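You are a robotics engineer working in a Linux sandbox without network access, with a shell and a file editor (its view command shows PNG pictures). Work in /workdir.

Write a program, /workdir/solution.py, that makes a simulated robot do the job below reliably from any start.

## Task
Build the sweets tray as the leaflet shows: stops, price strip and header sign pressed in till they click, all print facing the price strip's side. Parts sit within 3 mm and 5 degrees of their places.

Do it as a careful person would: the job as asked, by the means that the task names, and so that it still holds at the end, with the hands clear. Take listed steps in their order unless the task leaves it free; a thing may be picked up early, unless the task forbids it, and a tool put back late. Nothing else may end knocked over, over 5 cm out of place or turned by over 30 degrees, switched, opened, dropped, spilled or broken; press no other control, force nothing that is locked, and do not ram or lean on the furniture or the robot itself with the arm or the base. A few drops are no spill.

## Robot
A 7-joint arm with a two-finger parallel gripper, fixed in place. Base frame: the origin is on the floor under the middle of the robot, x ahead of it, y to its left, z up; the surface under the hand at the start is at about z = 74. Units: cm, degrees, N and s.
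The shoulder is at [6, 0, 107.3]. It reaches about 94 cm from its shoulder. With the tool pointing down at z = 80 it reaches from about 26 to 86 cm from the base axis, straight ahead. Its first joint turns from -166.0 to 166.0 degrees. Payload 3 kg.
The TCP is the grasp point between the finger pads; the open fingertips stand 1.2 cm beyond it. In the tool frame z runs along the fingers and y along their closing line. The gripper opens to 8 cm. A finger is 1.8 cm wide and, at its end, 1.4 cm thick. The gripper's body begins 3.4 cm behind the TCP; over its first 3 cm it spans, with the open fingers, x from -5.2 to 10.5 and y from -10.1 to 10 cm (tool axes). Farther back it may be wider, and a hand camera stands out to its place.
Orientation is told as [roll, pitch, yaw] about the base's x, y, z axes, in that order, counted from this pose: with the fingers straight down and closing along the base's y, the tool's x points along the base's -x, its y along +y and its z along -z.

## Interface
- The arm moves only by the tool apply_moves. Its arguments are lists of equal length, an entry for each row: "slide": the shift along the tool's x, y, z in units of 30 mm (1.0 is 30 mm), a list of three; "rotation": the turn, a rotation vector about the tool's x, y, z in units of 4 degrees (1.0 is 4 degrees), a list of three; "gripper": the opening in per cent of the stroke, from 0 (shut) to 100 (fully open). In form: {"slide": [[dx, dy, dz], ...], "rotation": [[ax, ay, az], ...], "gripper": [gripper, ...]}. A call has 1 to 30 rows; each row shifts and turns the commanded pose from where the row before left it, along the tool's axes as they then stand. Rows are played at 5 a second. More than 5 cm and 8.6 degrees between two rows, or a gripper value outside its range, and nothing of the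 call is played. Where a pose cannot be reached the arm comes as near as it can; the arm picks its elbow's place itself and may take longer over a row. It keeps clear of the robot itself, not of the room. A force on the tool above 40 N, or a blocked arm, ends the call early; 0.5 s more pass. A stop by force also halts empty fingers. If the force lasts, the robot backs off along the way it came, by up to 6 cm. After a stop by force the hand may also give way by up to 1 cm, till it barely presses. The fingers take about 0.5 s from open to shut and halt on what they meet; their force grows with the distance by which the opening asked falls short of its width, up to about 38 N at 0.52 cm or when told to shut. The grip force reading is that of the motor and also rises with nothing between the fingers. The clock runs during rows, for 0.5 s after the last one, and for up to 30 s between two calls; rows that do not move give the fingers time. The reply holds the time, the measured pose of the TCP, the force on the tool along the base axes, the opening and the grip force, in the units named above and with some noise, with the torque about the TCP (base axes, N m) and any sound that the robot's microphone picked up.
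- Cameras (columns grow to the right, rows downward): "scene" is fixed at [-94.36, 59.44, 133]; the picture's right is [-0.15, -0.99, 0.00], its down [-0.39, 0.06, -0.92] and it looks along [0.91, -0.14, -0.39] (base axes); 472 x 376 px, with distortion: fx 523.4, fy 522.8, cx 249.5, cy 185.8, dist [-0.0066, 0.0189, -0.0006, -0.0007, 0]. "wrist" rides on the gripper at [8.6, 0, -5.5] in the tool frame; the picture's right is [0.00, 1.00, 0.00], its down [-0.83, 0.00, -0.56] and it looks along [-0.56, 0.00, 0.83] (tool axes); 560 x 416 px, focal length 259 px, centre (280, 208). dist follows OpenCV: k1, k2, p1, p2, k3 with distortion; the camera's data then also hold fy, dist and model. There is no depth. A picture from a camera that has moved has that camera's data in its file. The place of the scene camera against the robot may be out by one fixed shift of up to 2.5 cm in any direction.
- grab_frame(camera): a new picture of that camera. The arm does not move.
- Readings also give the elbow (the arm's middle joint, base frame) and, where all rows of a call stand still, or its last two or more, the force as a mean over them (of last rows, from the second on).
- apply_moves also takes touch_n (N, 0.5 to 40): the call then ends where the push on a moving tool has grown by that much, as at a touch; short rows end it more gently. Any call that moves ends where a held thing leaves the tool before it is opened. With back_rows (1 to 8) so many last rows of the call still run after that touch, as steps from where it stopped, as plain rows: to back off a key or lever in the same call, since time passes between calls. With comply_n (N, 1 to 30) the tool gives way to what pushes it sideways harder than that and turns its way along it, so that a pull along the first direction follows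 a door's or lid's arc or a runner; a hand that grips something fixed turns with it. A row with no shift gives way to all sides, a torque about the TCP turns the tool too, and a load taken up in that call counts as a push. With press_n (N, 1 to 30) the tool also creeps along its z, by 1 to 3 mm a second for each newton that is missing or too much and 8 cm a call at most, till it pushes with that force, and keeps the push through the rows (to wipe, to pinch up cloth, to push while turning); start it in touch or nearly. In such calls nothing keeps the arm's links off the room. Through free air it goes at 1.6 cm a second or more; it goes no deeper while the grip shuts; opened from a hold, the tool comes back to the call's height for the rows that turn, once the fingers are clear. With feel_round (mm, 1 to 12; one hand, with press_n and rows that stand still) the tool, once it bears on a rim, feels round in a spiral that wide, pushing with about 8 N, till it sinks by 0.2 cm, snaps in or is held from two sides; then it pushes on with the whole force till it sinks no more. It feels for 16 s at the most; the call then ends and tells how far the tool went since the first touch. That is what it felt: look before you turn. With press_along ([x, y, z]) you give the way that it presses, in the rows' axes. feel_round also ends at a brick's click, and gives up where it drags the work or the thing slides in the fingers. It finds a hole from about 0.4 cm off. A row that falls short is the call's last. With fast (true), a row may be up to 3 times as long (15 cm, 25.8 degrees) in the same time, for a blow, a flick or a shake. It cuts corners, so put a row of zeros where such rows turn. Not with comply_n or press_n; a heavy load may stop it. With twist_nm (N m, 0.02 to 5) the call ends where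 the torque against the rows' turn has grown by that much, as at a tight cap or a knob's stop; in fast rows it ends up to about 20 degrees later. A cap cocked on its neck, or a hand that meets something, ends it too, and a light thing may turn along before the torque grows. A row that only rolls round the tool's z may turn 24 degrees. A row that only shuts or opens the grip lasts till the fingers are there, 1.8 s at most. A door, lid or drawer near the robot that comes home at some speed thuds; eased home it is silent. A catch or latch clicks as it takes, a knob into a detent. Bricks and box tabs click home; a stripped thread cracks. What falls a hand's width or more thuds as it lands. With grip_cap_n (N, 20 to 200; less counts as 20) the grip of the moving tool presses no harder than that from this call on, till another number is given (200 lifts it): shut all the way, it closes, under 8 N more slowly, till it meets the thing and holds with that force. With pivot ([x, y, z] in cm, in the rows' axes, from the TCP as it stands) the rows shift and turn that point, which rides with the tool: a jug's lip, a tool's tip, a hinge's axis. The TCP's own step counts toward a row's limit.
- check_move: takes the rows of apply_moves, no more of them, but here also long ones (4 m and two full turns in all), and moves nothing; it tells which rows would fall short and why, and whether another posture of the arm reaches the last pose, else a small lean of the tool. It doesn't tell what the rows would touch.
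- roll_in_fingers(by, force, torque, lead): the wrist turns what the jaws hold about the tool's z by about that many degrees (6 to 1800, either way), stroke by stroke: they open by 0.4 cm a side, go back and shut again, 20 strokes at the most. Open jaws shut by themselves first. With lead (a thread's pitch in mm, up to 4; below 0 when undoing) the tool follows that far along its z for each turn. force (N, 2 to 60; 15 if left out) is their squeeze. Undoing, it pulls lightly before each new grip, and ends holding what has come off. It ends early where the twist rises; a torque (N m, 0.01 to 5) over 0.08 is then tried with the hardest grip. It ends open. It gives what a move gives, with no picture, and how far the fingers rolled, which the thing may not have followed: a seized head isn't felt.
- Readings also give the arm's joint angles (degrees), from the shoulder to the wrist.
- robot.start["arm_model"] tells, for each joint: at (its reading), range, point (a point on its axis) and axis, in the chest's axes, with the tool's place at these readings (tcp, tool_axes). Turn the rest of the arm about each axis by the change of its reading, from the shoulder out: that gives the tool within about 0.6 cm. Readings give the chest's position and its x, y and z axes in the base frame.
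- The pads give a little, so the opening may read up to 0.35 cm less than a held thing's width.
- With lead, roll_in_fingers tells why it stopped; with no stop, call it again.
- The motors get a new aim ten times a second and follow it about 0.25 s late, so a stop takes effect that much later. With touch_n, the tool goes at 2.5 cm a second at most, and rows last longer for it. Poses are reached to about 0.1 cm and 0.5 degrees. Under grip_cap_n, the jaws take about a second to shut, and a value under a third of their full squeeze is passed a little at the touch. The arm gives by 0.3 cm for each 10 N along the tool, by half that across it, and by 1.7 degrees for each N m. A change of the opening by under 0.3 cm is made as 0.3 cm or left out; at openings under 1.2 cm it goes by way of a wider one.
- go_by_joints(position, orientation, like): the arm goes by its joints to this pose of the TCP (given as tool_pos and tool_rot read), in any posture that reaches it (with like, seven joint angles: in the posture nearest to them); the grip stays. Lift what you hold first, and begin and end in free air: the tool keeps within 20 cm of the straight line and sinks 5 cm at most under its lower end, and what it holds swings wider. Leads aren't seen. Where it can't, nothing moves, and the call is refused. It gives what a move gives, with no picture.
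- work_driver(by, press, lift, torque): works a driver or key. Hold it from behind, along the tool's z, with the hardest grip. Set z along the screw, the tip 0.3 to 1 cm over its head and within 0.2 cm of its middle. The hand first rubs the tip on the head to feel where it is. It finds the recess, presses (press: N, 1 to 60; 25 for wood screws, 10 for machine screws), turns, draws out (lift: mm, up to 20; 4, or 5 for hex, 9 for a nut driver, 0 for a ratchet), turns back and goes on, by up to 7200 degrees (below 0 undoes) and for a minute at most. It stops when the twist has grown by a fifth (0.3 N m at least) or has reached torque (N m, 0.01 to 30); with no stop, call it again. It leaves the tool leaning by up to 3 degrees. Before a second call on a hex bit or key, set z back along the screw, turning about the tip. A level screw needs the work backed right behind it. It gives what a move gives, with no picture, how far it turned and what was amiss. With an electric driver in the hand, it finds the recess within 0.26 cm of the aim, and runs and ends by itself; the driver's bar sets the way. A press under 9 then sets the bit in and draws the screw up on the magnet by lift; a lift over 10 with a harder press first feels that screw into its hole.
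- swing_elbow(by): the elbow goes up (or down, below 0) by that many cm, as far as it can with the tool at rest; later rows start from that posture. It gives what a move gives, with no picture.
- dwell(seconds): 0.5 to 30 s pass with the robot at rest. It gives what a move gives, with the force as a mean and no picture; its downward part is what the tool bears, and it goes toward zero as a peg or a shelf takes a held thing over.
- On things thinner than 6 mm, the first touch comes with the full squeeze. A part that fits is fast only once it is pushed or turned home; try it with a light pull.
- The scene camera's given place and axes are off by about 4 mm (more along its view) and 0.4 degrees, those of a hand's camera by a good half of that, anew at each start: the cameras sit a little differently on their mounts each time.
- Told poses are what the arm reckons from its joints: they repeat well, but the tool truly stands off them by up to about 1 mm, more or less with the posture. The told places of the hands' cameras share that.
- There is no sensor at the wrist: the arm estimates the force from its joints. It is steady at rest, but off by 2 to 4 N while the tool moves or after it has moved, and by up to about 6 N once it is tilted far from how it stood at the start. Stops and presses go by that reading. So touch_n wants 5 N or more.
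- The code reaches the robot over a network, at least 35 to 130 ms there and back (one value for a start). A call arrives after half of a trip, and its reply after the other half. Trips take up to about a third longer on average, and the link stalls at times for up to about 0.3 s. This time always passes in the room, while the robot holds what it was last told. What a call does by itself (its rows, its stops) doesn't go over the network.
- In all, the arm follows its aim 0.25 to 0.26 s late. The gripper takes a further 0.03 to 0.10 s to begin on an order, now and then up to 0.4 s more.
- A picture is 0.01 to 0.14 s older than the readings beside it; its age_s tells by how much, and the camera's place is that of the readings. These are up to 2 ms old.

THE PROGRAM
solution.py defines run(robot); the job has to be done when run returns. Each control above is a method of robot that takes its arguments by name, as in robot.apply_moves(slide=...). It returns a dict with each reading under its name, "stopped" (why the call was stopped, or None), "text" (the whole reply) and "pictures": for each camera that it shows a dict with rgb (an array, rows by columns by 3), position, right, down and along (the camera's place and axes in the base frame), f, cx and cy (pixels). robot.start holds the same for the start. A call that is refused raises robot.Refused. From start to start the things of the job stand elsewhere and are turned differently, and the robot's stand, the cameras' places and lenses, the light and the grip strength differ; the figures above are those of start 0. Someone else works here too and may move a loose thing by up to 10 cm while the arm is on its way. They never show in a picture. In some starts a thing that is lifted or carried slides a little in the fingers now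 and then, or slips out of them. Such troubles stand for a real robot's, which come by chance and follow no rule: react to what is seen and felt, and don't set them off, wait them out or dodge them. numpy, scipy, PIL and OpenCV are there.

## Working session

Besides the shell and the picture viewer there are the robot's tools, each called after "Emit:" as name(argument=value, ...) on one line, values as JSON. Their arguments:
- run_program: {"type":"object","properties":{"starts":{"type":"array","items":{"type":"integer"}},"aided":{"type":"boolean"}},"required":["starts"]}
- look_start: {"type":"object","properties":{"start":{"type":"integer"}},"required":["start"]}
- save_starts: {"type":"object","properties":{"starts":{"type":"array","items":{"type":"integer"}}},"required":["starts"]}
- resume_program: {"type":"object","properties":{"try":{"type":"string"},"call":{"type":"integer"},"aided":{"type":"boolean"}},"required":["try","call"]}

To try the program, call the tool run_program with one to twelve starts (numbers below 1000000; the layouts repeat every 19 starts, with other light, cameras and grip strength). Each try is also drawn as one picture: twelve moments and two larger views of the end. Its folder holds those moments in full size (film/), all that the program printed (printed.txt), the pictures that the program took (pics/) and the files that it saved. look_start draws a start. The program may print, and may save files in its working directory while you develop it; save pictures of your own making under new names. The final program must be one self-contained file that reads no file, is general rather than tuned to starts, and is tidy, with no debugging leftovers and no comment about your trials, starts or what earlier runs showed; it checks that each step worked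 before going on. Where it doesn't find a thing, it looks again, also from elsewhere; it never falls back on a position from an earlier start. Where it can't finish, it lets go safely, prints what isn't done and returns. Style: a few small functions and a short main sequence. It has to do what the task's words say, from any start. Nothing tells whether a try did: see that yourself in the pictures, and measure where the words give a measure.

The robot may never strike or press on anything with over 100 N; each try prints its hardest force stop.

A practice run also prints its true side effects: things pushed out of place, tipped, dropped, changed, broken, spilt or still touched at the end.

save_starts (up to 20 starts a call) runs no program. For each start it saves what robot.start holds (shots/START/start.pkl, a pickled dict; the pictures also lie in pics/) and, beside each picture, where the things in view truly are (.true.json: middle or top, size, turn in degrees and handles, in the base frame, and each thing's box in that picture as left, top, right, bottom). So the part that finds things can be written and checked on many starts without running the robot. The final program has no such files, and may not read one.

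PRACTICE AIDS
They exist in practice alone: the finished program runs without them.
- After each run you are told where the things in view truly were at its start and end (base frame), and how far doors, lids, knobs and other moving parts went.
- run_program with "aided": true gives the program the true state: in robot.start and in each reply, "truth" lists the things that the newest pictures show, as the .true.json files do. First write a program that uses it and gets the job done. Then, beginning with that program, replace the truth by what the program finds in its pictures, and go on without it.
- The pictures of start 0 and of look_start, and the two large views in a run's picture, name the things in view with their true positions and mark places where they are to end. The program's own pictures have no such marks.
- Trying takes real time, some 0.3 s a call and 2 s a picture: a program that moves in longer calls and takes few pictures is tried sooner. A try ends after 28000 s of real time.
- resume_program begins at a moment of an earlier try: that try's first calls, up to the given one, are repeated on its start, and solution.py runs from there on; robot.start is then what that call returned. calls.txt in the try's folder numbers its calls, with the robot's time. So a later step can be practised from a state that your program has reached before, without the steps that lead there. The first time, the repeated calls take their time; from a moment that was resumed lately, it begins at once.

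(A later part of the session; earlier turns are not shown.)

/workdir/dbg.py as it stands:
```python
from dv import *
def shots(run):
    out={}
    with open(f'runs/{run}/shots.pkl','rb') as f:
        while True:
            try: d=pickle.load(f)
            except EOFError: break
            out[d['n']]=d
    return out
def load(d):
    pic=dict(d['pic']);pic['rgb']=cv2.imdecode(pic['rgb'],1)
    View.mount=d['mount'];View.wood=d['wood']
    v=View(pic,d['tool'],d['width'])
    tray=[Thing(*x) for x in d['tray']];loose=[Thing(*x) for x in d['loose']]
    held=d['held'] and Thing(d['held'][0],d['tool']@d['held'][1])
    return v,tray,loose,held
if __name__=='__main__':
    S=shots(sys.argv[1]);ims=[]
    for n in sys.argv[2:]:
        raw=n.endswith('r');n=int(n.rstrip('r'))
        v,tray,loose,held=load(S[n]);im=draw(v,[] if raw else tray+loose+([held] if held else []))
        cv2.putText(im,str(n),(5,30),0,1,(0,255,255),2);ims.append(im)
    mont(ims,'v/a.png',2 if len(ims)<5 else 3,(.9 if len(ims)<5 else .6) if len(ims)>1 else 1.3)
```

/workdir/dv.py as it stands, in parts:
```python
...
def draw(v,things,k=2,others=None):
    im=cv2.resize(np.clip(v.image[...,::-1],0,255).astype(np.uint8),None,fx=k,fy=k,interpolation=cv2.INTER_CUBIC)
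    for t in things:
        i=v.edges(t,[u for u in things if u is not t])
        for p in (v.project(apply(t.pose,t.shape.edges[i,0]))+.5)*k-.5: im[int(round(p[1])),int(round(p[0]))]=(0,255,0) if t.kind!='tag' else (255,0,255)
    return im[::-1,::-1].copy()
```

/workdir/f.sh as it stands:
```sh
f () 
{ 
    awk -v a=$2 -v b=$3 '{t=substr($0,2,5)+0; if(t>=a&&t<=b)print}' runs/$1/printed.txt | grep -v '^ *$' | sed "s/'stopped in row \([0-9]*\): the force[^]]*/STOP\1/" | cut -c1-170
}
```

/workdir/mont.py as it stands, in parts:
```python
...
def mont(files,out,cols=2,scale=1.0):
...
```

```bash
cd /workdir; for s in 0 3 4 6 7 11 13 14 15 18; do echo "== $s"; grep -hE "TROUBLE|LOST|SLID|Stopped|built|real time|no click|feel round|no room" runs/012_start$s/printed.txt | cut -c1-210 | head -24; done
```

```text
== 0
[  696 p106]   in hand [-0.33 -0.01  0.97  0.1  -0.83 -0.04] [1.73 0.73 0.38] ('SLID', array([2.58, 0.95, 0.84])) w 4.5 err [ 0.  -0.1  0. ] tilt 1/1
[  705 p108] LOST blue tag
[  757 p117] LOST green tag
[  803 p124]   in hand [ 0.06  0.02  1.61  0.14  0.53 -0.04] [1.93 0.64 0.32] ('SLID', array([2.38, 0.81, 0.78])) w 0.33 
The tray is built.
[  831 p130] real time 1043 cpu 77
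== 3
[  209 p41] LOST pusher
[  209 p41] TROUBLE the pusher is not where it was []
[  229 p45] LOST pusher
[  353 p63]   in hand [-0.06  0.05  0.15  0.05 -0.3   0.06] [1.85 0.68 0.81] ('SLID', array([2.07, 0.69, 0.66])) w 0.25 err [ 0.1  0.  -0.2] tilt 0/1
[  565 p91] TROUBLE no free way for the hand []
[  573 p91] TROUBLE no free way for the hand []
[  573 p91] TROUBLE no free way for the hand []
[  573 p91] TROUBLE no free way for the hand []
[  573 p91] TROUBLE no free way for the hand []
[  573 p91] TROUBLE no free way for the hand []
[  573 p91] TROUBLE no free way for the hand []
[  573 p91] TROUBLE no free way for the hand []
[  573 p91] TROUBLE no free way for the hand []
Stopped: no free way for the hand. Not set in: ['stop', 'stop', 'strip', 'yellow tag', 'green tag', 'blue tag', 'header']. Not clicked: [].
[  573 p91] real time 727 cpu 105
== 4
[  479 p72] TROUBLE the arm was stopped on its way ['stopped in row 14: the held thing left the tool; the commanded pose is now the measured one']
[  479 p72] LOST stop
[  500 p76] LOST stop
[  878 p131] LOST header
The tray is built.
[  947 p144] real time 1153 cpu 90
== 6
[  251 p45]   in hand [ 0.09  0.05  1.31 -0.53  1.01 -0.33] [1.77 0.46 0.81] ('SLID', array([1.8 , 0.49, 0.6 ])) w 0.25 err [ 0.  -0.1 -1.3] tilt 1/0
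[  531 p85] LOST stop
[  531 p85] TROUBLE the fingers missed the stop ['stops so far: 1, the hardest at 40 N', 'stopped in row 3: the force on the tool passed its limit at 40 N (the readings are from after the stop); the commanded p
[  553 p89] LOST stop
[  622 p99] TROUBLE the arm was stopped on its way ['stops so far: 1, the hardest at 40 N', 'stopped in row 22: the held thing left the tool; the commanded pose is now the measured one']
[  622 p99] LOST stop
[  644 p103] LOST stop
[  687 p110]   in hand [-0.01  0.    0.26 -0.06 29.41  0.09] [1.23 0.27 0.48] ('SLID', array([1.39, 0.83, 0.4 ])) w 4.9 err [0.4 0.  0.6] tilt 30/30
[  703 p111] real time 855 cpu 75
== 7
[  245 p45]   in hand [ 0.07 -0.07  1.54  0.25  0.91  0.3 ] [1.93 0.63 0.8 ] ('SLID', array([2.02, 0.73, 0.56])) w 0.26 err [-0.1  0.  -1.5] tilt 1/0
[  483 p81] LOST stop
[  483 p81] TROUBLE the fingers missed the stop ['stops so far: 1, the hardest at 40 N', 'stopped in row 1: the force on the tool passed its limit at 40 N (the readings are from after the stop); the commanded p
[  505 p85] LOST stop
[  525 p89] TROUBLE no way to bring the stop to its seat ['stops so far: 1, the hardest at 40 N']
[  525 p89] TROUBLE no way to bring the stop to its seat ['stops so far: 1, the hardest at 40 N']
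[  525 p89] TROUBLE no way to bring the stop to its seat ['stops so far: 1, the hardest at 40 N']
[  525 p89] TROUBLE no way to bring the stop to its seat ['stops so far: 1, the hardest at 40 N']
[  525 p89] TROUBLE no way to bring the stop to its seat ['stops so far: 1, the hardest at 40 N']
[  525 p89] TROUBLE no way to bring the stop to its seat ['stops so far: 1, the hardest at 40 N']
[  525 p89] TROUBLE no way to bring the stop to its seat ['stops so far: 1, the hardest at 40 N']
[  525 p89] TROUBLE no way to bring the stop to its seat ['stops so far: 1, the hardest at 40 N']
Stopped: no way to bring the stop to its seat. Not set in: ['stop', 'strip', 'yellow tag', 'green tag', 'blue tag', 'header']. Not clicked: [].
[  525 p89] real time 673 cpu 58
== 11
[  223 p39]   in hand [-0.07 -0.04  0.72  0.1  -0.44  0.1 ] [1.74 0.54 0.61] ('SLID', array([2.56, 0.88, 0.89])) w 0.52 err [0. 0. 0.] tilt 1/0
[  469 p72]   in hand [-0.01 -0.04  1.56 -0.02 -0.04 -0.01] [2.08 0.71 0.52] ('SLID', array([2.54, 0.84, 0.91])) w 0.32 err [ 0.1 -0.1 -0.1] tilt 0/1
The strip was pressed hard, but no click was heard.
[  799 p115]   in hand [-0.12  0.03  0.57 -0.07 -0.13 -0.01] [1.82 0.73 0.45] ('SLID', array([2.72, 0.97, 0.95])) w 4.48 err [ 0.  -0.1  0. ] tilt 0/0
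[  986 p144] LOST blue tag
[ 1004 p148] LOST green tag
The tray is built.
[ 1021 p152] real time 1222 cpu 93
== 13
[  206 p37] LOST pusher
[  206 p37] TROUBLE the pusher is not where it was []
[  225 p41] LOST pusher
[  244 p45] TROUBLE no way to bring the pusher to its seat []
[  244 p45] TROUBLE no way to bring the pusher to its seat []
[  244 p45] TROUBLE no way to bring the pusher to its seat []
[  244 p45] TROUBLE no way to bring the pusher to its seat []
[  244 p45] TROUBLE no way to bring the pusher to its seat []
[  244 p45] TROUBLE no way to bring the pusher to its seat []
[  244 p45] TROUBLE no way to bring the pusher to its seat []
[  244 p45] TROUBLE no way to bring the pusher to its seat []
Stopped: no way to bring the pusher to its seat. Not set in: ['pusher', 'divider', 'divider', 'divider', 'divider', 'stop', 'stop', 'stop', 'strip', 'yellow tag', 'green tag', 'blue tag', 'header']. Not clicked
[  244 p45] real time 318 cpu 41
== 14
[  543 p85] LOST stop
[  543 p85] TROUBLE the fingers missed the stop []
[  566 p89] LOST stop
[  618 p97] LOST stop
[  902 p140] LOST blue tag
[  918 p144] LOST green tag
The tray is built.
[  934 p148] real time 1132 cpu 85
== 15
[   79 p17] LOST wide rail
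[   79 p17] TROUBLE the wide rail is not where it was []
[  102 p21] LOST wide rail
[  406 p69] LOST divider
[  820 p125]   in hand [-0.06 -0.01  0.06 -0.02  0.06  0.03] [2.56 0.94 0.62] ('SLID', array([2.63, 0.95, 0.88])) w 4.53 err [ 0.   0.1 -0.1] tilt 0/0
The tray is built.
[  874 p135] real time 1050 cpu 96
== 18
[  871 p134] LOST blue tag
The tray is built.
[  887 p138] real time 1075 cpu 91
```

```bash
cd /workdir && . ./f.sh; f 012_start3 500 573 | head -40; echo; f 012_start7 455 526 | head -30; echo; f 012_start13 185 245 | head -30
```

```text
[  500 p81]   found stop [ 75.5  -2.5  76.3 135.    0.    0.    1. ] None err [ 0.   0.  -2.4] tilt 0/1
[  500 p82] MOVE stop [ 75.5  -2.5  76.3 135.    0.    0.    1. ] cost 3.6 grip [0.  0.  3.6] 0.33 lean 0 skew (0, 0) ('stop', -7.0, -7.15, 0.5)
[  500 p82] travel [ -2.  70.  84.  -0.   0. -43.] top 13.0 end 0.0
[  514 p84]   gripped 0.35 0.33 32.0 [0.7, 0.5, 1.2] [ 0.06 -0.05 -0.02  0.2   0.3   0.16]
[  516 p84] travel [56. 56. 84. -0. -0. 79.] top 13.1 end 3.2
[  523 p85]   in hand [ 0.04  0.07  0.02 -0.08  0.09  0.13] [2.86 0.94 0.92]  w 0.35 err [0. 0. 0.] tilt 0/0
[  523 p85]   see blue tag show 0.44 paint 0.95 edges 0.98 moved 0.35 2.7 False err [ 0.  -0.1  0. ] tilt 0/0
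[  526 p86]   in hand [ 0.04  0.07  0.02 -0.05  0.12  0.11] [2.75 0.94 0.81]  w 0.35 err [-0.1 -0.1  0. ] tilt 0/0
[  530 p86]   inserted left 0.17 False [0.0, 0.2, 8.1] []
[  532 p86]   press 22 -0.11 [-0.3, 0.4, 1.2] ['heard: snap', "stopped in row 8: the force on the tool changed by as much as was asked; the commanded pose now lies on the
[  535 p87]   check stop [-0.02  0.04  0.01  0.    0.   -0.1 ] [2.75 0.94 0.81] [2.79 0.98 0.81]
[  535 p87] MOVE stop [19.9 78.1 74.5  3.6  0.   1.  -0.1] cost 18.8 grip [0.   1.26 2.2 ] 5.0 lean 2 skew (0, 0) ('stage', array([ 0.  ,  0.99, -0.13]))
[  535 p87] travel [80. 79. 82.  2.  0. 14.] top 13.0 end 0.0
[  551 p89]   gripped 4.9 5.0 31.7 [-2.9, -0.3, 0.9] [-0.01 -0.04 -0.01  0.19 -0.16 -0.17]
[  553 p89] travel [ 73.  66.  78.  -2.   1. 152.] top 4.2 end 0.0
[  559 p90]   in hand [-0.04  0.07  0.01 -0.22  0.29  0.13] [2.74 0.94 0.81]  w 4.9 err [ 0.  -0.1  0. ] tilt 97/97
[  562 p90]   set down True [0.3, 1.0, 3.3] -0.04
[  565 p90]   found stop [ 25.5  63.5  74.5 135.    0.    1.   -0.1] None err [ 0.  -0.1 -2.6] tilt 98/97
[  565 p91] MOVE stop [ 25.4  63.7  74.5 135.    0.    1.   -0.1] cost 13.5 grip [0.   1.33 3.2 ] 5.0 lean 34 skew (0, 0) ('stage', array([0., 0., 1.]))
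[  565 p91] TROUBLE no free way for the hand []
[  573 p91] MOVE stop [ 25.4  63.7  74.5 135.    0.    1.   -0.1] cost 15.5 grip [0.   1.33 3.2 ] 5.0 lean 34 skew (0, 0) ('stage', array([0., 0., 1.]))
[  573 p91] TROUBLE no free way for the hand []
[  573 p91] MOVE stop [ 25.4  63.7  74.5 135.    0.    1.   -0.1] cost 17.5 grip [0.   1.33 3.2 ] 5.0 lean 34 skew (0, 0) ('stage', array([0., 0., 1.]))
[  573 p91] TROUBLE no free way for the hand []
[  573 p91] MOVE stop [ 25.4  63.7  74.5 135.    0.    1.   -0.1] cost 19.5 grip [0.   1.33 3.2 ] 5.0 lean 34 skew (0, 0) ('stage', array([0., 0., 1.]))
[  573 p91] TROUBLE no free way for the hand []
[  573 p91] MOVE stop [ 25.4  63.7  74.5 135.    0.    1.   -0.1] cost 21.5 grip [0.   1.33 3.2 ] 5.0 lean 34 skew (0, 0) ('stage', array([0., 0., 1.]))
[  573 p91] TROUBLE no free way for the hand []
[  573 p91] MOVE stop [ 25.4  63.7  74.5 135.    0.    1.   -0.1] cost 23.5 grip [0.   1.33 3.2 ] 5.0 lean 34 skew (0, 0) ('stage', array([0., 0., 1.]))
[  573 p91] TROUBLE no free way for the hand []
[  573 p91] MOVE stop [ 25.4  63.7  74.5 135.    0.    1.   -0.1] cost 25.5 grip [0.   1.33 3.2 ] 5.0 lean 34 skew (0, 0) ('stage', array([0., 0., 1.]))
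[  573 p91] TROUBLE no free way for the hand []
[  573 p91] MOVE stop [ 25.4  63.7  74.5 135.    0.    1.   -0.1] cost 27.5 grip [0.   1.33 3.2 ] 5.0 lean 34 skew (0, 0) ('stage', array([0., 0., 1.]))
[  573 p91] TROUBLE no free way for the hand []
[  573 p91] MOVE stop [ 25.4  63.7  74.5 135.    0.    1.   -0.1] cost 29.5 grip [0.   1.33 3.2 ] 5.0 lean 34 skew (0, 0) ('stage', array([0., 0., 1.]))
[  573 p91] TROUBLE no free way for the hand []
[  573 p91] real time 727 cpu 105

[  457 p78]   inserted left 0.16 False [-1.5, -3.8, 6.0] []
[  459 p78]   press 22 -0.14 [-0.5, -2.4, 0.7] ['heard: snap', "stopped in row 9: the force on the tool changed by as much as was asked; the commanded pose now lies on th
[  462 p79]   check stop [-0.03  0.02  0.01  0.01 -0.    0.12] [2.85 0.95 0.9 ] [2.88 0.98 0.9 ]
[  462 p79] MOVE stop [ 45.8  77.3  74.5 175.9   0.    1.   -0.1] cost 25.8 grip [0.   1.12 1.  ] 5.0 lean 30 skew (-38, 0) ('stage', array([ 0.  ,  0.99, -0.13]))
[  462 p79] travel [ 63.  83.  81.  29.  -8. 165.] top 13.0 end 0.0
[  483 p81]   gripped 0.0 5.0 25.6 [-0.3, -4.4, 2.2] [ 0.66 -0.08 -0.69  0.17  0.55  0.39]
[  483 p81] LOST stop
[  483 p81] TROUBLE the fingers missed the stop ['stops so far: 1, the hardest at 40 N', STOP1]
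[  487 p81] travel [ 63.  72. 102.  -0.   0. 170.] top 28.0 end 0.0
[  493 p82] travel [ 63.  72. 102.  -0.   0.  80.] top 28.0 end 0.0
[  496 p83] travel [ 63.  72. 102.  -0.   0.   0.] top 28.0 end 0.0
[  501 p84] travel [ 63.  72. 102.  -0.   0. -80.] top 28.0 end 0.0
[  505 p85]   detect stop 20 [2.81 0.92 0.89]
[  505 p85]   found stop [44.8 77.5 74.5 24.4 -0.  -1.  -0.1] None err [0.  0.1 0. ] tilt 98/97
[  505 p85] LOST stop
[  505 p85] travel [ 63.  76.  87.  -0.   0. -80.] top 28.0 end 0.0
[  512 p86] travel [63. 76. 87. -0.  0.  0.] top 13.5 end 0.0
[  516 p87] travel [63. 76. 87. -0.  0. 80.] top 13.5 end 0.0
[  520 p88] travel [ 63.  76.  87.  -0.   0. 170.] top 13.5 end 0.0
[  525 p89]   detect stop 18 [2.82 0.95 0.87]
[  525 p89]   found stop [  44.8   77.5   74.5 -155.4    0.     1.    -0.1] None err [0.  0.1 0. ] tilt 98/97
[  525 p89] TROUBLE no way to bring the stop to its seat ['stops so far: 1, the hardest at 40 N']
[  525 p89] TROUBLE no way to bring the stop to its seat ['stops so far: 1, the hardest at 40 N']
[  525 p89] TROUBLE no way to bring the stop to its seat ['stops so far: 1, the hardest at 40 N']
[  525 p89] TROUBLE no way to bring the stop to its seat ['stops so far: 1, the hardest at 40 N']
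[  525 p89] TROUBLE no way to bring the stop to its seat ['stops so far: 1, the hardest at 40 N']
[  525 p89] TROUBLE no way to bring the stop to its seat ['stops so far: 1, the hardest at 40 N']
[  525 p89] TROUBLE no way to bring the stop to its seat ['stops so far: 1, the hardest at 40 N']
[  525 p89] TROUBLE no way to bring the stop to its seat ['stops so far: 1, the hardest at 40 N']
[  525 p89] real time 673 cpu 58

[  189 p34]   in hand [-0.01  0.01  0.03 -0.01 -0.08 -0.01] [2.82 0.94 0.88]  w 0.54 err [0. 0. 0.] tilt 0/0
[  191 p35]   in hand [-0.02  0.01  0.03 -0.04 -0.15 -0.09] [2.85 0.95 0.9 ]  w 0.54 err [-0.1  0.1  0. ] tilt 0/0
[  194 p35]   inserted left 0.02 False [0.6, -0.1, 6.3] []
[  198 p36]   check pusher [ 0.03  0.02  0.02  0.    0.   -0.1 ] [2.76 0.91 0.85] [2.09 0.68 0.44]
[  198 p36] MOVE pusher [ 88.7  30.6  76.9 123.3  -0.   -0.    1. ] cost 12.9 grip [0.  5.6 1.9] 2.4 lean 16 skew (0, 0) ('stage', array([0., 0., 1.]))
[  198 p36] travel [ 19.  81.  82.  16.   4. 194.] top 13.2 end 1.7
[  206 p37]   see pusher show 0.45 paint 0.39 edges 0.11 moved 0.21 0.1 True err [-6.2 -3.9  0. ] tilt 0/0
[  206 p37] LOST pusher
[  206 p37] TROUBLE the pusher is not where it was []
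[  209 p37] travel [ 20.  72. 102.  -0.   0. 170.] top 28.0 end 0.0
[  214 p38] travel [ 20.  72. 102.  -0.   0.  80.] top 28.0 end 0.0
[  218 p39] travel [ 20.  72. 102.  -0.   0.   0.] top 28.0 end 0.0
[  221 p40] travel [ 20.  72. 102.  -0.   0. -80.] top 28.0 end 0.0
[  225 p41]   detect pusher 18 [2.72 0.89 0.83]
[  225 p41]   found pusher [ 95.1  34.4  76.9 123.5  -0.   -0.    1. ] None err [0.1 0.1 0. ] tilt 0/0
[  225 p41] LOST pusher
[  225 p41] travel [ 21.  75.  90.  -0.   0. -80.] top 28.0 end 0.0
[  232 p42] travel [21. 75. 90. -0.  0.  0.] top 15.9 end 0.0
[  236 p43] travel [21. 75. 90. -0.  0. 80.] top 15.9 end 0.0
[  239 p44] travel [ 21.  75.  90.  -0.   0. 170.] top 15.9 end 0.0
[  244 p45]   detect pusher 20 [2.68 0.89 0.79]
[  244 p45]   found pusher [ 95.   34.4  76.9 123.5  -0.   -0.    1. ] None err [0.  0.1 0. ] tilt 0/0
[  244 p45] TROUBLE no way to bring the pusher to its seat []
[  244 p45] TROUBLE no way to bring the pusher to its seat []
[  244 p45] TROUBLE no way to bring the pusher to its seat []
[  244 p45] TROUBLE no way to bring the pusher to its seat []
[  244 p45] TROUBLE no way to bring the pusher to its seat []
[  244 p45] TROUBLE no way to bring the pusher to its seat []
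[  244 p45] TROUBLE no way to bring the pusher to its seat []
[  244 p45] TROUBLE no way to bring the pusher to its seat []
```

```bash
cd /workdir && . ./f.sh; f 012_start6 505 710 | grep -v travel; echo; f 012_start14 520 720 | grep -v travel
```

```text
[  507 p82]   in hand [ 0.01 -0.02  0.    0.03 -0.01 -0.08] [2.77 0.84 0.93]  w 0.36 err [-0.1  0.   0.1] tilt 0/0
[  511 p82]   inserted left 0.18 False [-1.0, -0.5, 7.4] []
[  513 p82]   press 22 -0.11 [-0.3, 1.0, 2.1] ['heard: snap', "stopped in row 8: the force on the tool changed by as much as was asked; the commanded pose now lies on the
[  516 p83]   check stop [-0.01  0.04  0.   -0.01 -0.    0.18] [2.87 0.97 0.9 ] [2.86 0.95 0.9 ]
[  516 p83] MOVE stop [ 33.7  52.5  74.5 -39.2   0.    1.   -0.1] cost 27.8 grip [0.   1.12 1.  ] 5.0 lean 30 skew (38, 0) ('stage', array([ 0.  ,  0.99, -0.13]))
[  531 p85]   gripped 0.0 5.0 24.8 [-0.3, 1.2, 4.7] [ 0.17 -0.16 -0.94 -0.49 -0.26  0.15]
[  531 p85] LOST stop
[  531 p85] TROUBLE the fingers missed the stop ['stops so far: 1, the hardest at 40 N', STOP3]
[  553 p89]   detect stop 19 [2.87 0.94 0.93]
[  553 p89]   found stop [ 33.2  53.1  74.5 114.   -0.   -1.   -0.1] None err [ 0.  -0.1  0. ] tilt 98/97
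[  553 p89] LOST stop
[  572 p93]   detect stop 18 [2.89 0.94 0.95]
[  572 p93]   found stop [ 33.2  53.1  74.4 114.   -0.   -1.   -0.1] None err [ 0.  -0.1 -0.1] tilt 98/97
[  572 p93] MOVE stop [ 33.2  53.1  74.4 114.   -0.   -1.   -0.1] cost 20.4 grip [ 0.   -1.33  3.2 ] 5.0 lean 2 skew (0, 0) ('stage', array([ 0.  , -0.99, -0.13]))
[  587 p95]   gripped 4.9 5.0 33.3 [1.3, 0.7, 1.0] [ 0.06 -0.01 -0.07  0.4   0.14 -0.08]
[  595 p96]   in hand [-0.07  0.04 -0.04 -0.16  0.54 -0.06] [2.88 0.93 0.96]  w 4.9 err [-0.1  0.  -0.1] tilt 97/97
[  598 p96]   set down False [0.4, 0.2, 5.1] -0.02
[  601 p96]   found stop [  23.5   67.    74.5 -135.     0.    -1.    -0.1] None err [ 0.   0.  -2.6] tilt 98/97
[  601 p97] MOVE stop [  23.5   67.1   74.5 -135.     0.    -1.    -0.1] cost 13.5 grip [ 0.   -1.33  3.2 ] 5.0 lean 34 skew (0, 0) ('stage', array([0., 0., 1.]))
[  616 p99]   gripped 4.9 5.0 32.9 [0.6, -1.0, 2.0] [-0.03 -0.02  0.03  0.07  0.24  0.41]
[  622 p99] TROUBLE the arm was stopped on its way ['stops so far: 1, the hardest at 40 N', 'stopped in row 22: the held thing left the tool; the commanded pose is now th
[  622 p99] LOST stop
[  644 p103]   detect stop 19 [2.89 0.96 0.93]
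[  644 p103]   found stop [  2.2  77.2  74.5 112.9   0.   -1.   -0.1] None err [-0.1  0.   0. ] tilt 98/97
[  644 p103] LOST stop
[  664 p107]   detect stop 19 [2.9  0.95 0.95]
[  664 p107]   found stop [  2.2  77.2  74.5 112.8   0.   -1.   -0.1] None err [-0.1  0.   0. ] tilt 98/97
[  664 p107] MOVE stop [  2.2  77.2  74.5 112.8   0.   -1.   -0.1] cost 16.1 grip [ 0.   -1.33  3.2 ] 5.0 lean 34 skew (0, 0) ('stage', array([0., 0., 1.]))
[  680 p109]   gripped 4.9 5.0 33.0 [1.2, 2.3, 2.1] [-0.01 -0.03  0.03  0.08 -0.06  0.12]
[  687 p110]   in hand [-0.01  0.    0.26 -0.06 29.41  0.09] [1.23 0.27 0.48] ('SLID', array([1.39, 0.83, 0.4 ])) w 4.9 err [0.4 0.  0.6] tilt 30/30
[  700 p110]   set down True [1.7, 0.6, 0.8] 0.7
[  703 p110]   found stop [25.5 65.  76.3 90.   0.   0.   1. ] None err [ 1.   0.1 -2.5] tilt 0/30
[  703 p111]   see stop show 0.84 paint 0.91 edges 0.92 moved 0.34 0.6 True err [-0.1  0.   0. ] tilt 0/0
[  703 p111] real time 855 cpu 75

[  520 p82]   inserted left 0.15 False [-2.0, -0.5, 8.3] []
[  522 p82]   press 22 -0.11 [-1.3, -0.1, 2.2] ['heard: snap', "stopped in row 7: the force on the tool changed by as much as was asked; the commanded pose now lies on th
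[  526 p83]   check stop [-0.04 -0.03  0.01 -0.01 -0.   -0.23] [2.83 0.98 0.85] [2.83 0.98 0.85]
[  526 p83] MOVE stop [28.1 83.2 74.5 69.3 -0.   1.  -0.1] cost 27.9 grip [0.   1.12 1.  ] 5.0 lean 50 skew (-38, 0) ('stage', array([ 0.  ,  0.99, -0.13]))
[  543 p85]   gripped 0.0 5.0 23.9 [0.7, -0.3, 14.7] [ 0.77  0.21 -0.54 -0.23  0.57 -0.73]
[  543 p85] LOST stop
[  543 p85] TROUBLE the fingers missed the stop []
[  566 p89]   detect stop 18 [2.83 0.92 0.91]
[  566 p89]   found stop [ 28.1  85.1  74.5 -75.3   0.   -1.   -0.1] None err [-0.1  0.1  0. ] tilt 98/97
[  566 p89] LOST stop
[  585 p93]   detect stop 19 [2.77 0.93 0.84]
[  585 p93]   found stop [ 28.1  85.1  74.6 -74.8  -0.   -1.   -0.1] None err [-0.1  0.1  0.1] tilt 98/97
[  585 p93] MOVE stop [ 28.1  85.1  74.6 -74.8  -0.   -1.   -0.1] cost 25.8 grip [ 0.   -1.12  1.  ] 5.0 lean 46 skew (22, 0) ('stage', array([ 0.  , -0.99, -0.13]))
[  606 p95]   gripped 4.96 5.0 34.1 [1.6, 1.2, 0.5] [ 0.05  0.03 -0.05 -0.35 -0.07  0.04]
[  611 p96]   in hand [-0.04  0.1  -0.01 -0.19 -0.13 -0.04] [1.76 0.87 0.31]  w 4.94 err [-0.7  0.1  0.1] tilt 98/97
[  614 p96]   set down False [-0.4, 0.1, 4.0] 0.02
[  618 p96]   found stop [ 24.   65.5  74.5 -90.    0.   -1.   -0.1] None err [-0.7  0.2 -2.4] tilt 98/97
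[  618 p97]   see stop show 0.59 paint 0.77 edges 0.33 moved 0.20 3.4 True err [-0.5  0.   0. ] tilt 98/97
[  618 p97] LOST stop
[  636 p101]   detect stop 19 [2.69 0.95 0.84]
[  636 p101]   found stop [ 24.7  65.5  74.6 -96.3   0.   -1.   -0.1] None err [0.  0.  0.1] tilt 98/97
[  636 p101] MOVE stop [ 24.7  65.5  74.6 -96.3   0.   -1.   -0.1] cost 13.6 grip [ 0.   -1.33  3.2 ] 5.0 lean 34 skew (0, 0) ('stage', array([0., 0., 1.]))
[  655 p103]   gripped 4.86 5.0 34.7 [-0.4, -1.4, -0.3] [ 0.08 -0.02 -0.05  0.06  0.14 -0.09]
[  665 p104]   in hand [ 0.13  0.02  0.09  0.19  0.64 -0.05] [2.94 0.98 0.97]  w 4.86 err [ 0.   0.1 -0.1] tilt 1/1
[  669 p104]   set down False [0.0, -0.1, 1.1] -0.12
[  672 p104]   found stop [11.5 73.5 76.3 45.   0.   0.   1. ] None err [ 0.2  0.  -2.7] tilt 0/1
[  672 p105] MOVE stop [11.5 73.4 76.3 45.2  0.   0.   1. ] cost 3.7 grip [0.  0.  3.6] 0.33 lean 0 skew (0, 0) ('stop', 7.0, -7.15, 0.5)
[  691 p107]   gripped 0.35 0.33 33.6 [-0.7, 0.3, 0.5] [ 0.06 -0.02 -0.05  0.1   0.3  -0.03]
[  698 p108]   in hand [ 0.03  0.1  -0.02 -0.03  0.07  0.17] [2.85 0.94 0.91]  w 0.35 err [-0.1  0.   0. ] tilt 0/0
[  702 p109]   in hand [ 0.03  0.12 -0.02 -0.12  0.06  0.25] [2.83 0.94 0.89]  w 0.35 err [-0.2  0.   0. ] tilt 0/0
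[  706 p109]   inserted left 0.12 False [-1.9, 1.5, 6.0] []
[  708 p109]   press 22 -0.15 [-2.2, 1.2, -1.2] ['heard: snap', "stopped in row 8: the force on the tool changed by as much as was asked; the commanded pose now lies on t
[  711 p110]   check stop [ 0.02 -0.01  0.02  0.01  0.    0.21] [2.81 0.99 0.82] [2.81 0.98 0.83]
[  711 p110] MOVE strip [  3.7  58.4  74.9 -64.8   0.   -0.    1. ] cost 11.5 grip [-12.1    0.     2.35] 2.2 lean 0 skew (0, 0) ('strip', 0, -9.6, 0)
```

```bash
cd /workdir && . ./f.sh; f 012_start11 660 790 | grep -v travel; echo;  for s in 0 4 14 15 18; do awk '/MOVE strip/{p=1} /MOVE .* tag/{p=0} p' runs/012_start$s/printed.txt | grep -E "press|top |inserted|check" | grep -v travel | cut -c1-140; echo; done
```

```text
[  663 p99]   inserted left 0.17 False [0.2, -0.7, 2.8] []
[  665 p99]   press 22 -0.11 [0.3, -0.5, -0.5] ['heard: snap', "stopped in row 9: the force on the tool changed by as much as was asked; the commanded pose now lies on th
[  669 p100]   check stop [ 0.17  0.02  0.02 -0.    0.    0.18] [2.5  0.95 0.55] [2.47 0.92 0.55]
[  669 p100] MOVE strip [14.7 75.7 74.9 32.  -0.   0.   1. ] cost 11.1 grip [-12.1    0.     2.35] 2.2 lean 0 skew (0, 0) ('strip', 0, -9.6, 0)
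[  684 p102]   gripped 2.16 2.2 40.9 [-1.1, -0.6, -1.7] [ 0.03 -0.02 -0.02  0.4   0.1   0.07]
[  691 p103]   in hand [-0.01  0.06 -0.03 -0.05 -0.01 -0.33] [2.89 0.93 0.96]  w 2.16 
[  694 p104]   in hand [ 0.    0.05 -0.02 -0.05  0.1  -0.3 ] [2.92 0.96 0.97]  w 2.16 
[  698 p104]   inserted left -0.18 False [-3.6, 1.0, 1.2] []
[  701 p105]   check strip [ 0.09  0.09  0.04 -0.   -0.01  0.52] [2.3  0.97 0.37] [2.31 0.97 0.37]
[  716 p106]   press 22 0.0 [-0.2, 0.1, 0.8] ["stopped in row 9: the force on the tool changed by as much as was asked; the commanded pose now lies on the row's line, as 
[  719 p106]   press 33 0.0 [-2.0, -2.5, 3.7] ["stopped in row 12: the force on the tool changed by as much as was asked; the commanded pose now lies on the row's line, a
[  719 p106]   top 0.84
[  735 p107]   press 22 -0.01 [-0.4, -0.6, -1.3] ["stopped in row 9: the force on the tool changed by as much as was asked; the commanded pose now lies on the row's line,
[  738 p107]   press 33 -0.02 [-2.6, -3.8, 3.5] ["stopped in row 12: the force on the tool changed by as much as was asked; the commanded pose now lies on the row's line,
[  738 p107]   top 0.27
[  753 p108]   press 22 -0.01 [-1.2, -1.0, 1.5] ["stopped in row 9: the force on the tool changed by as much as was asked; the commanded pose now lies on the row's line, 
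[  756 p108]   press 33 -0.1 [-0.5, 0.1, -0.5] ["stopped in row 13: the force on the tool changed by as much as was asked; the commanded pose now lies on the row's line, 
[  756 p108]   top 1.25
[  773 p112]   check strip [ 0.09 -0.01  0.18 -0.02  0.   -0.6 ] [2.77 0.89 0.88] [2.76 0.89 0.88]
[  773 p112] MOVE blue tag [82.7  8.6 75.8 47.9  0.  -0.   1. ] cost 3.8 grip [0.  0.  3.2] 4.6 lean 0 skew (0, 0) ('blue tag', 7.0, -9.6, 0.8)
[  787 p114]   gripped 4.52 4.6 40.4 [-1.0, 0.5, -2.2] [ 0.09  0.06 -0.08 -0.    0.3   0.18]

[  620 p96]   inserted left -0.15 False [-2.2, 1.3, -1.7] []
[  624 p97]   check strip [-0.08 -0.04  0.03 -0.    0.02  0.09] [2.91 0.95 0.95] [2.92 0.96 0.95]
[  638 p98]   press 22 -0.01 [-2.5, 0.1, 3.4] ["stopped in row 11: the force on the tool changed by as much as was asked; the commanded pose
[  642 p98]   press 33 -0.11 [-3.6, -1.1, 4.2] ['heard: snap', "stopped in row 15: the force on the tool changed by as much as was asked; th
[  642 p98]   top 0.06

[  712 p106]   inserted left -0.15 False [0.6, 1.2, -1.1] []
[  716 p107]   check strip [ 0.02  0.01  0.03 -0.   -0.03  0.04] [2.91 0.96 0.95] [2.91 0.95 0.95]
[  731 p108]   press 22 0.0 [-0.6, 0.3, 2.5] ["stopped in row 10: the force on the tool changed by as much as was asked; the commanded pose 
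[  734 p108]   press 33 -0.14 [-0.9, -0.1, 4.9] ['heard: snap', "stopped in row 13: the force on the tool changed by as much as was asked; t
[  734 p108]   top 0.07

[  741 p114]   inserted left -0.12 False [3.1, 0.3, -0.5] []
[  744 p115]   check strip [-0.13 -0.08  0.04 -0.    0.03 -0.04] [2.86 0.96 0.9 ] [2.87 0.96 0.9 ]
[  760 p116]   press 22 0.02 [-0.5, -0.2, 0.1] ["stopped in row 9: the force on the tool changed by as much as was asked; the commanded pose
[  762 p116]   press 33 -0.15 [-1.1, 0.0, 2.0] ['heard: snap', "stopped in row 9: the force on the tool changed by as much as was asked; the
[  762 p116]   top 0.09

[  708 p109]   inserted left -0.12 False [-1.1, 0.8, -1.2] []
[  712 p110]   check strip [ 0.09  0.06  0.04 -0.   -0.03 -0.04] [2.86 0.96 0.91] [2.86 0.95 0.91]
[  726 p111]   press 22 0.0 [-2.4, -2.0, 2.3] ["stopped in row 10: the force on the tool changed by as much as was asked; the commanded pose
[  730 p111]   press 33 -0.1 [-5.0, -2.3, 7.0] ['heard: snap', "stopped in row 14: the force on the tool changed by as much as was asked; th
[  730 p111]   top 0.13

[  650 p100]   inserted left -0.15 False [-0.4, 0.6, 0.8] []
[  654 p101]   check strip [-0.05  0.03  0.03  0.    0.02 -0.07] [2.9  0.95 0.94] [2.91 0.96 0.94]
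[  668 p102]   press 22 -0.06 [0.3, 0.7, 1.6] ['heard: snap', "stopped in row 9: the force on the tool changed by as much as was asked; the 
[  668 p102]   top 0.15
```

```bash
cd /workdir && export OMP_NUM_THREADS=1; for s in 0 4 11 14 15 18; do grep -B1 -E "LOST (.* tag|header|divider)" runs/012_start$s/printed.txt | grep -v LOST | cut -c1-140; done; cat > two.py <<'E'
from dbg import *
ims=[]
for a in sys.argv[1:]:
    run,ns=a.split(':');S=shots(run)
    for n in ns.split(','):
        raw=n.endswith('r');n=int(n.rstrip('r'))
        v,tray,loose,held=load(S[n]);im=draw(v,[] if raw else tray+loose+([held] if held else []))
        cv2.putText(im,run+' '+str(n),(5,30),0,1,(0,255,255),2);ims.append(im)
mont(ims,'v/a.png',2 if len(ims)<5 else 3,(.8 if len(ims)<5 else .55) if len(ims)>1 else 1.2)
E
python two.py 012_start6:45 012_start7:45 012_start3:63 012_start6:110
```

```text
[  705 p108]   check blue tag [ 0.01 -0.01 -0.   -0.    0.   -0.15] [2.28 0.33 0.95] [2.53 0.89 0.64]
--
[  757 p117]   check green tag [ 0.03  0.    0.   -0.    0.   -0.16] [2.33 0.38 0.95] [2.51 0.87 0.64]
[  878 p130]   found header [ 73.5   5.   79.2 -90.    0.    0.    1. ] None 
[  986 p144]   check blue tag [ 0.07  0.03  0.04  0.   -0.    0.18] [2.37 0.52 0.85] [2.45 0.74 0.72]
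--
[ 1004 p148]   check green tag [ 0.01  0.06  0.07 -0.02 -0.    0.2 ] [2.4  0.55 0.85] [2.44 0.7  0.74]
[  902 p140]   check blue tag [-0.   -0.    0.02 -0.   -0.    0.32] [2.35 0.49 0.86] [2.46 0.75 0.71]
--
[  918 p144]   check green tag [-0.03 -0.05  0.03  0.   -0.   -0.2 ] [2.4  0.53 0.88] [2.38 0.66 0.72]
[  406 p68]   found divider [56.5 45.5 77.1  0.   0.   0.   1. ] None err [ 0.1  0.  -2.5] tilt 0/2
[  871 p134]   check blue tag [ 0.04  0.    0.   -0.   -0.   -0.26] [2.54 0.64 0.9 ] [2.49 0.77 0.72]
```

View /workdir/v/a.png

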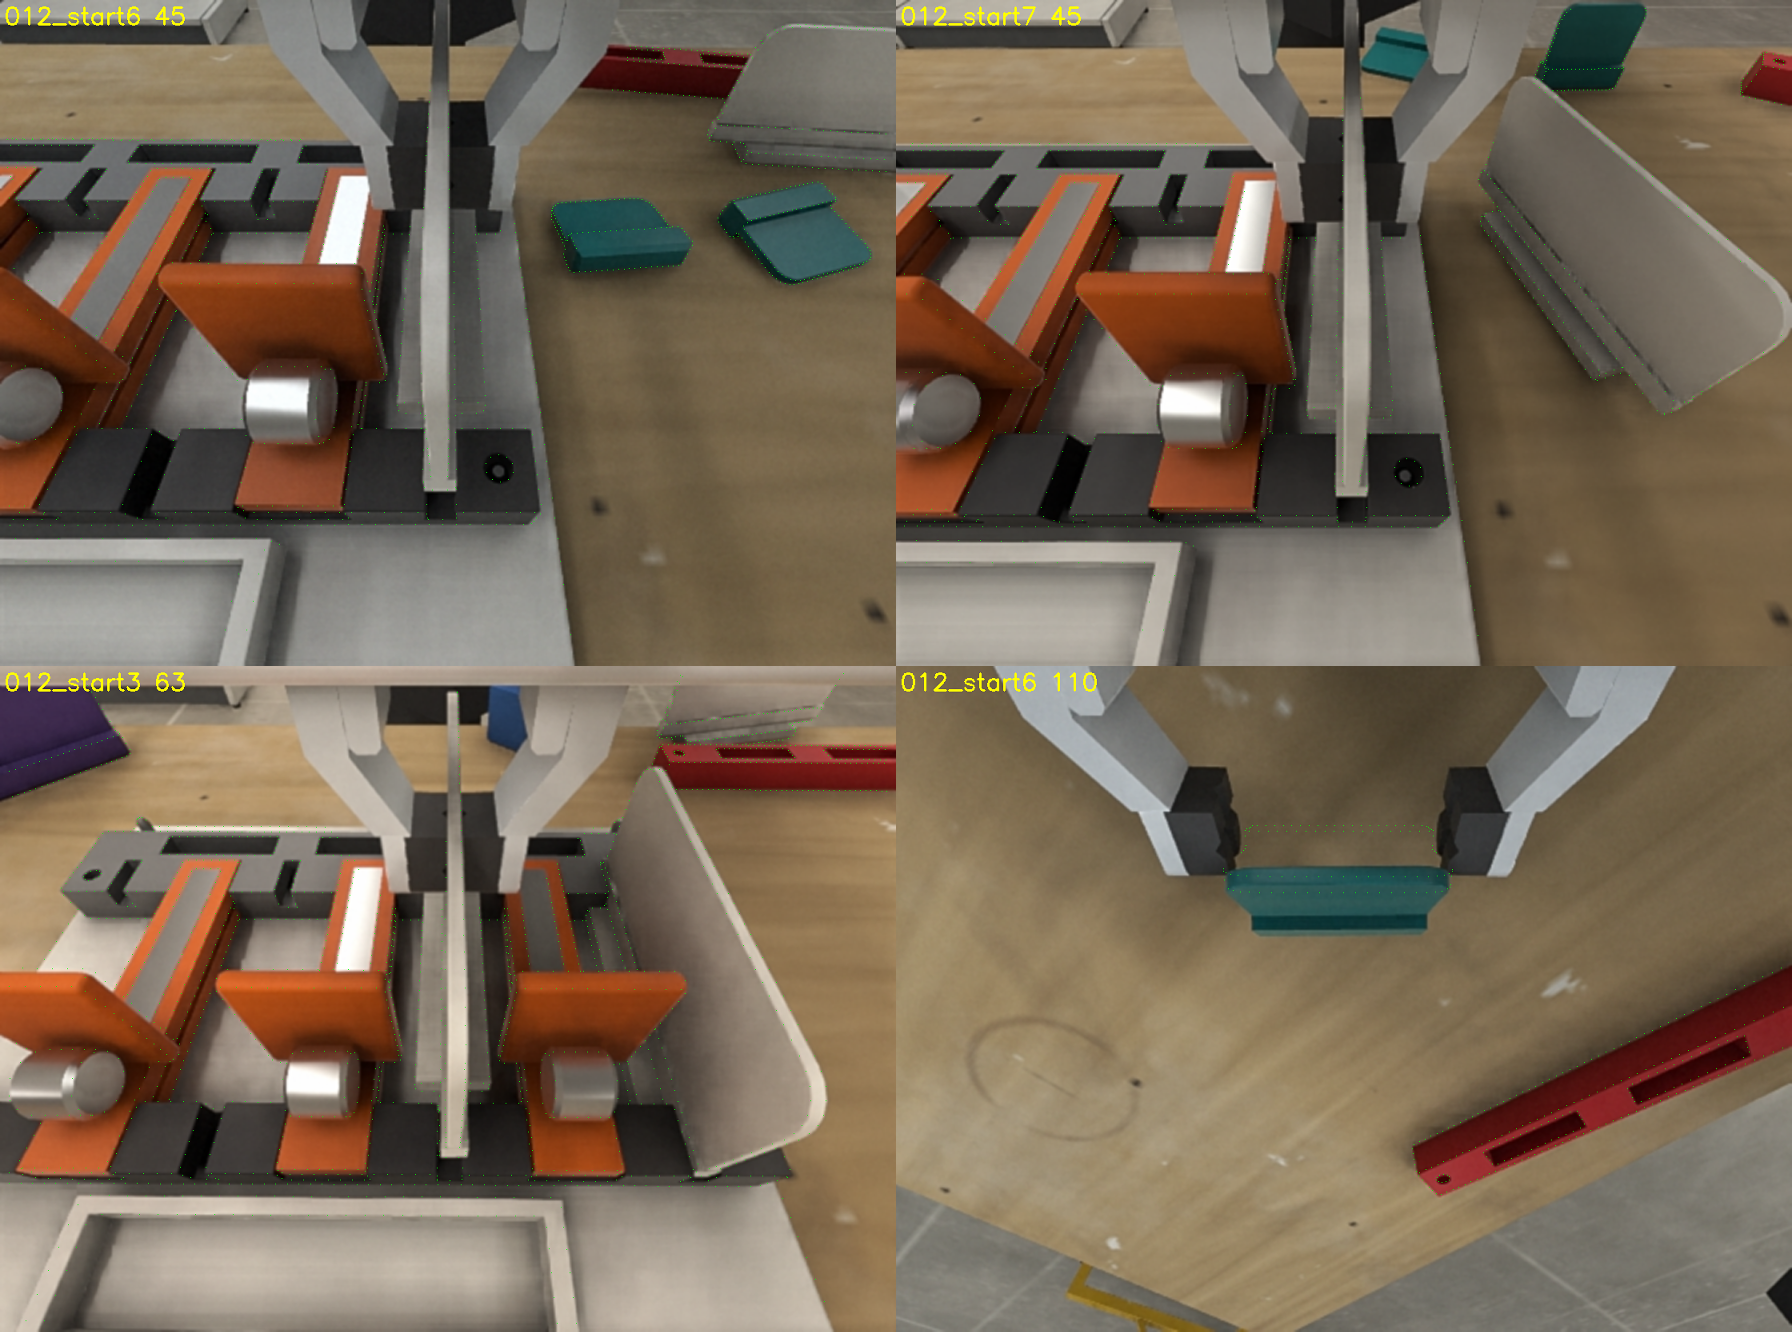

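```bash
cd /workdir && export OMP_NUM_THREADS=1; python two.py 012_start0:108r 012_start11:105,106,141r
```

```text
(no output)
```

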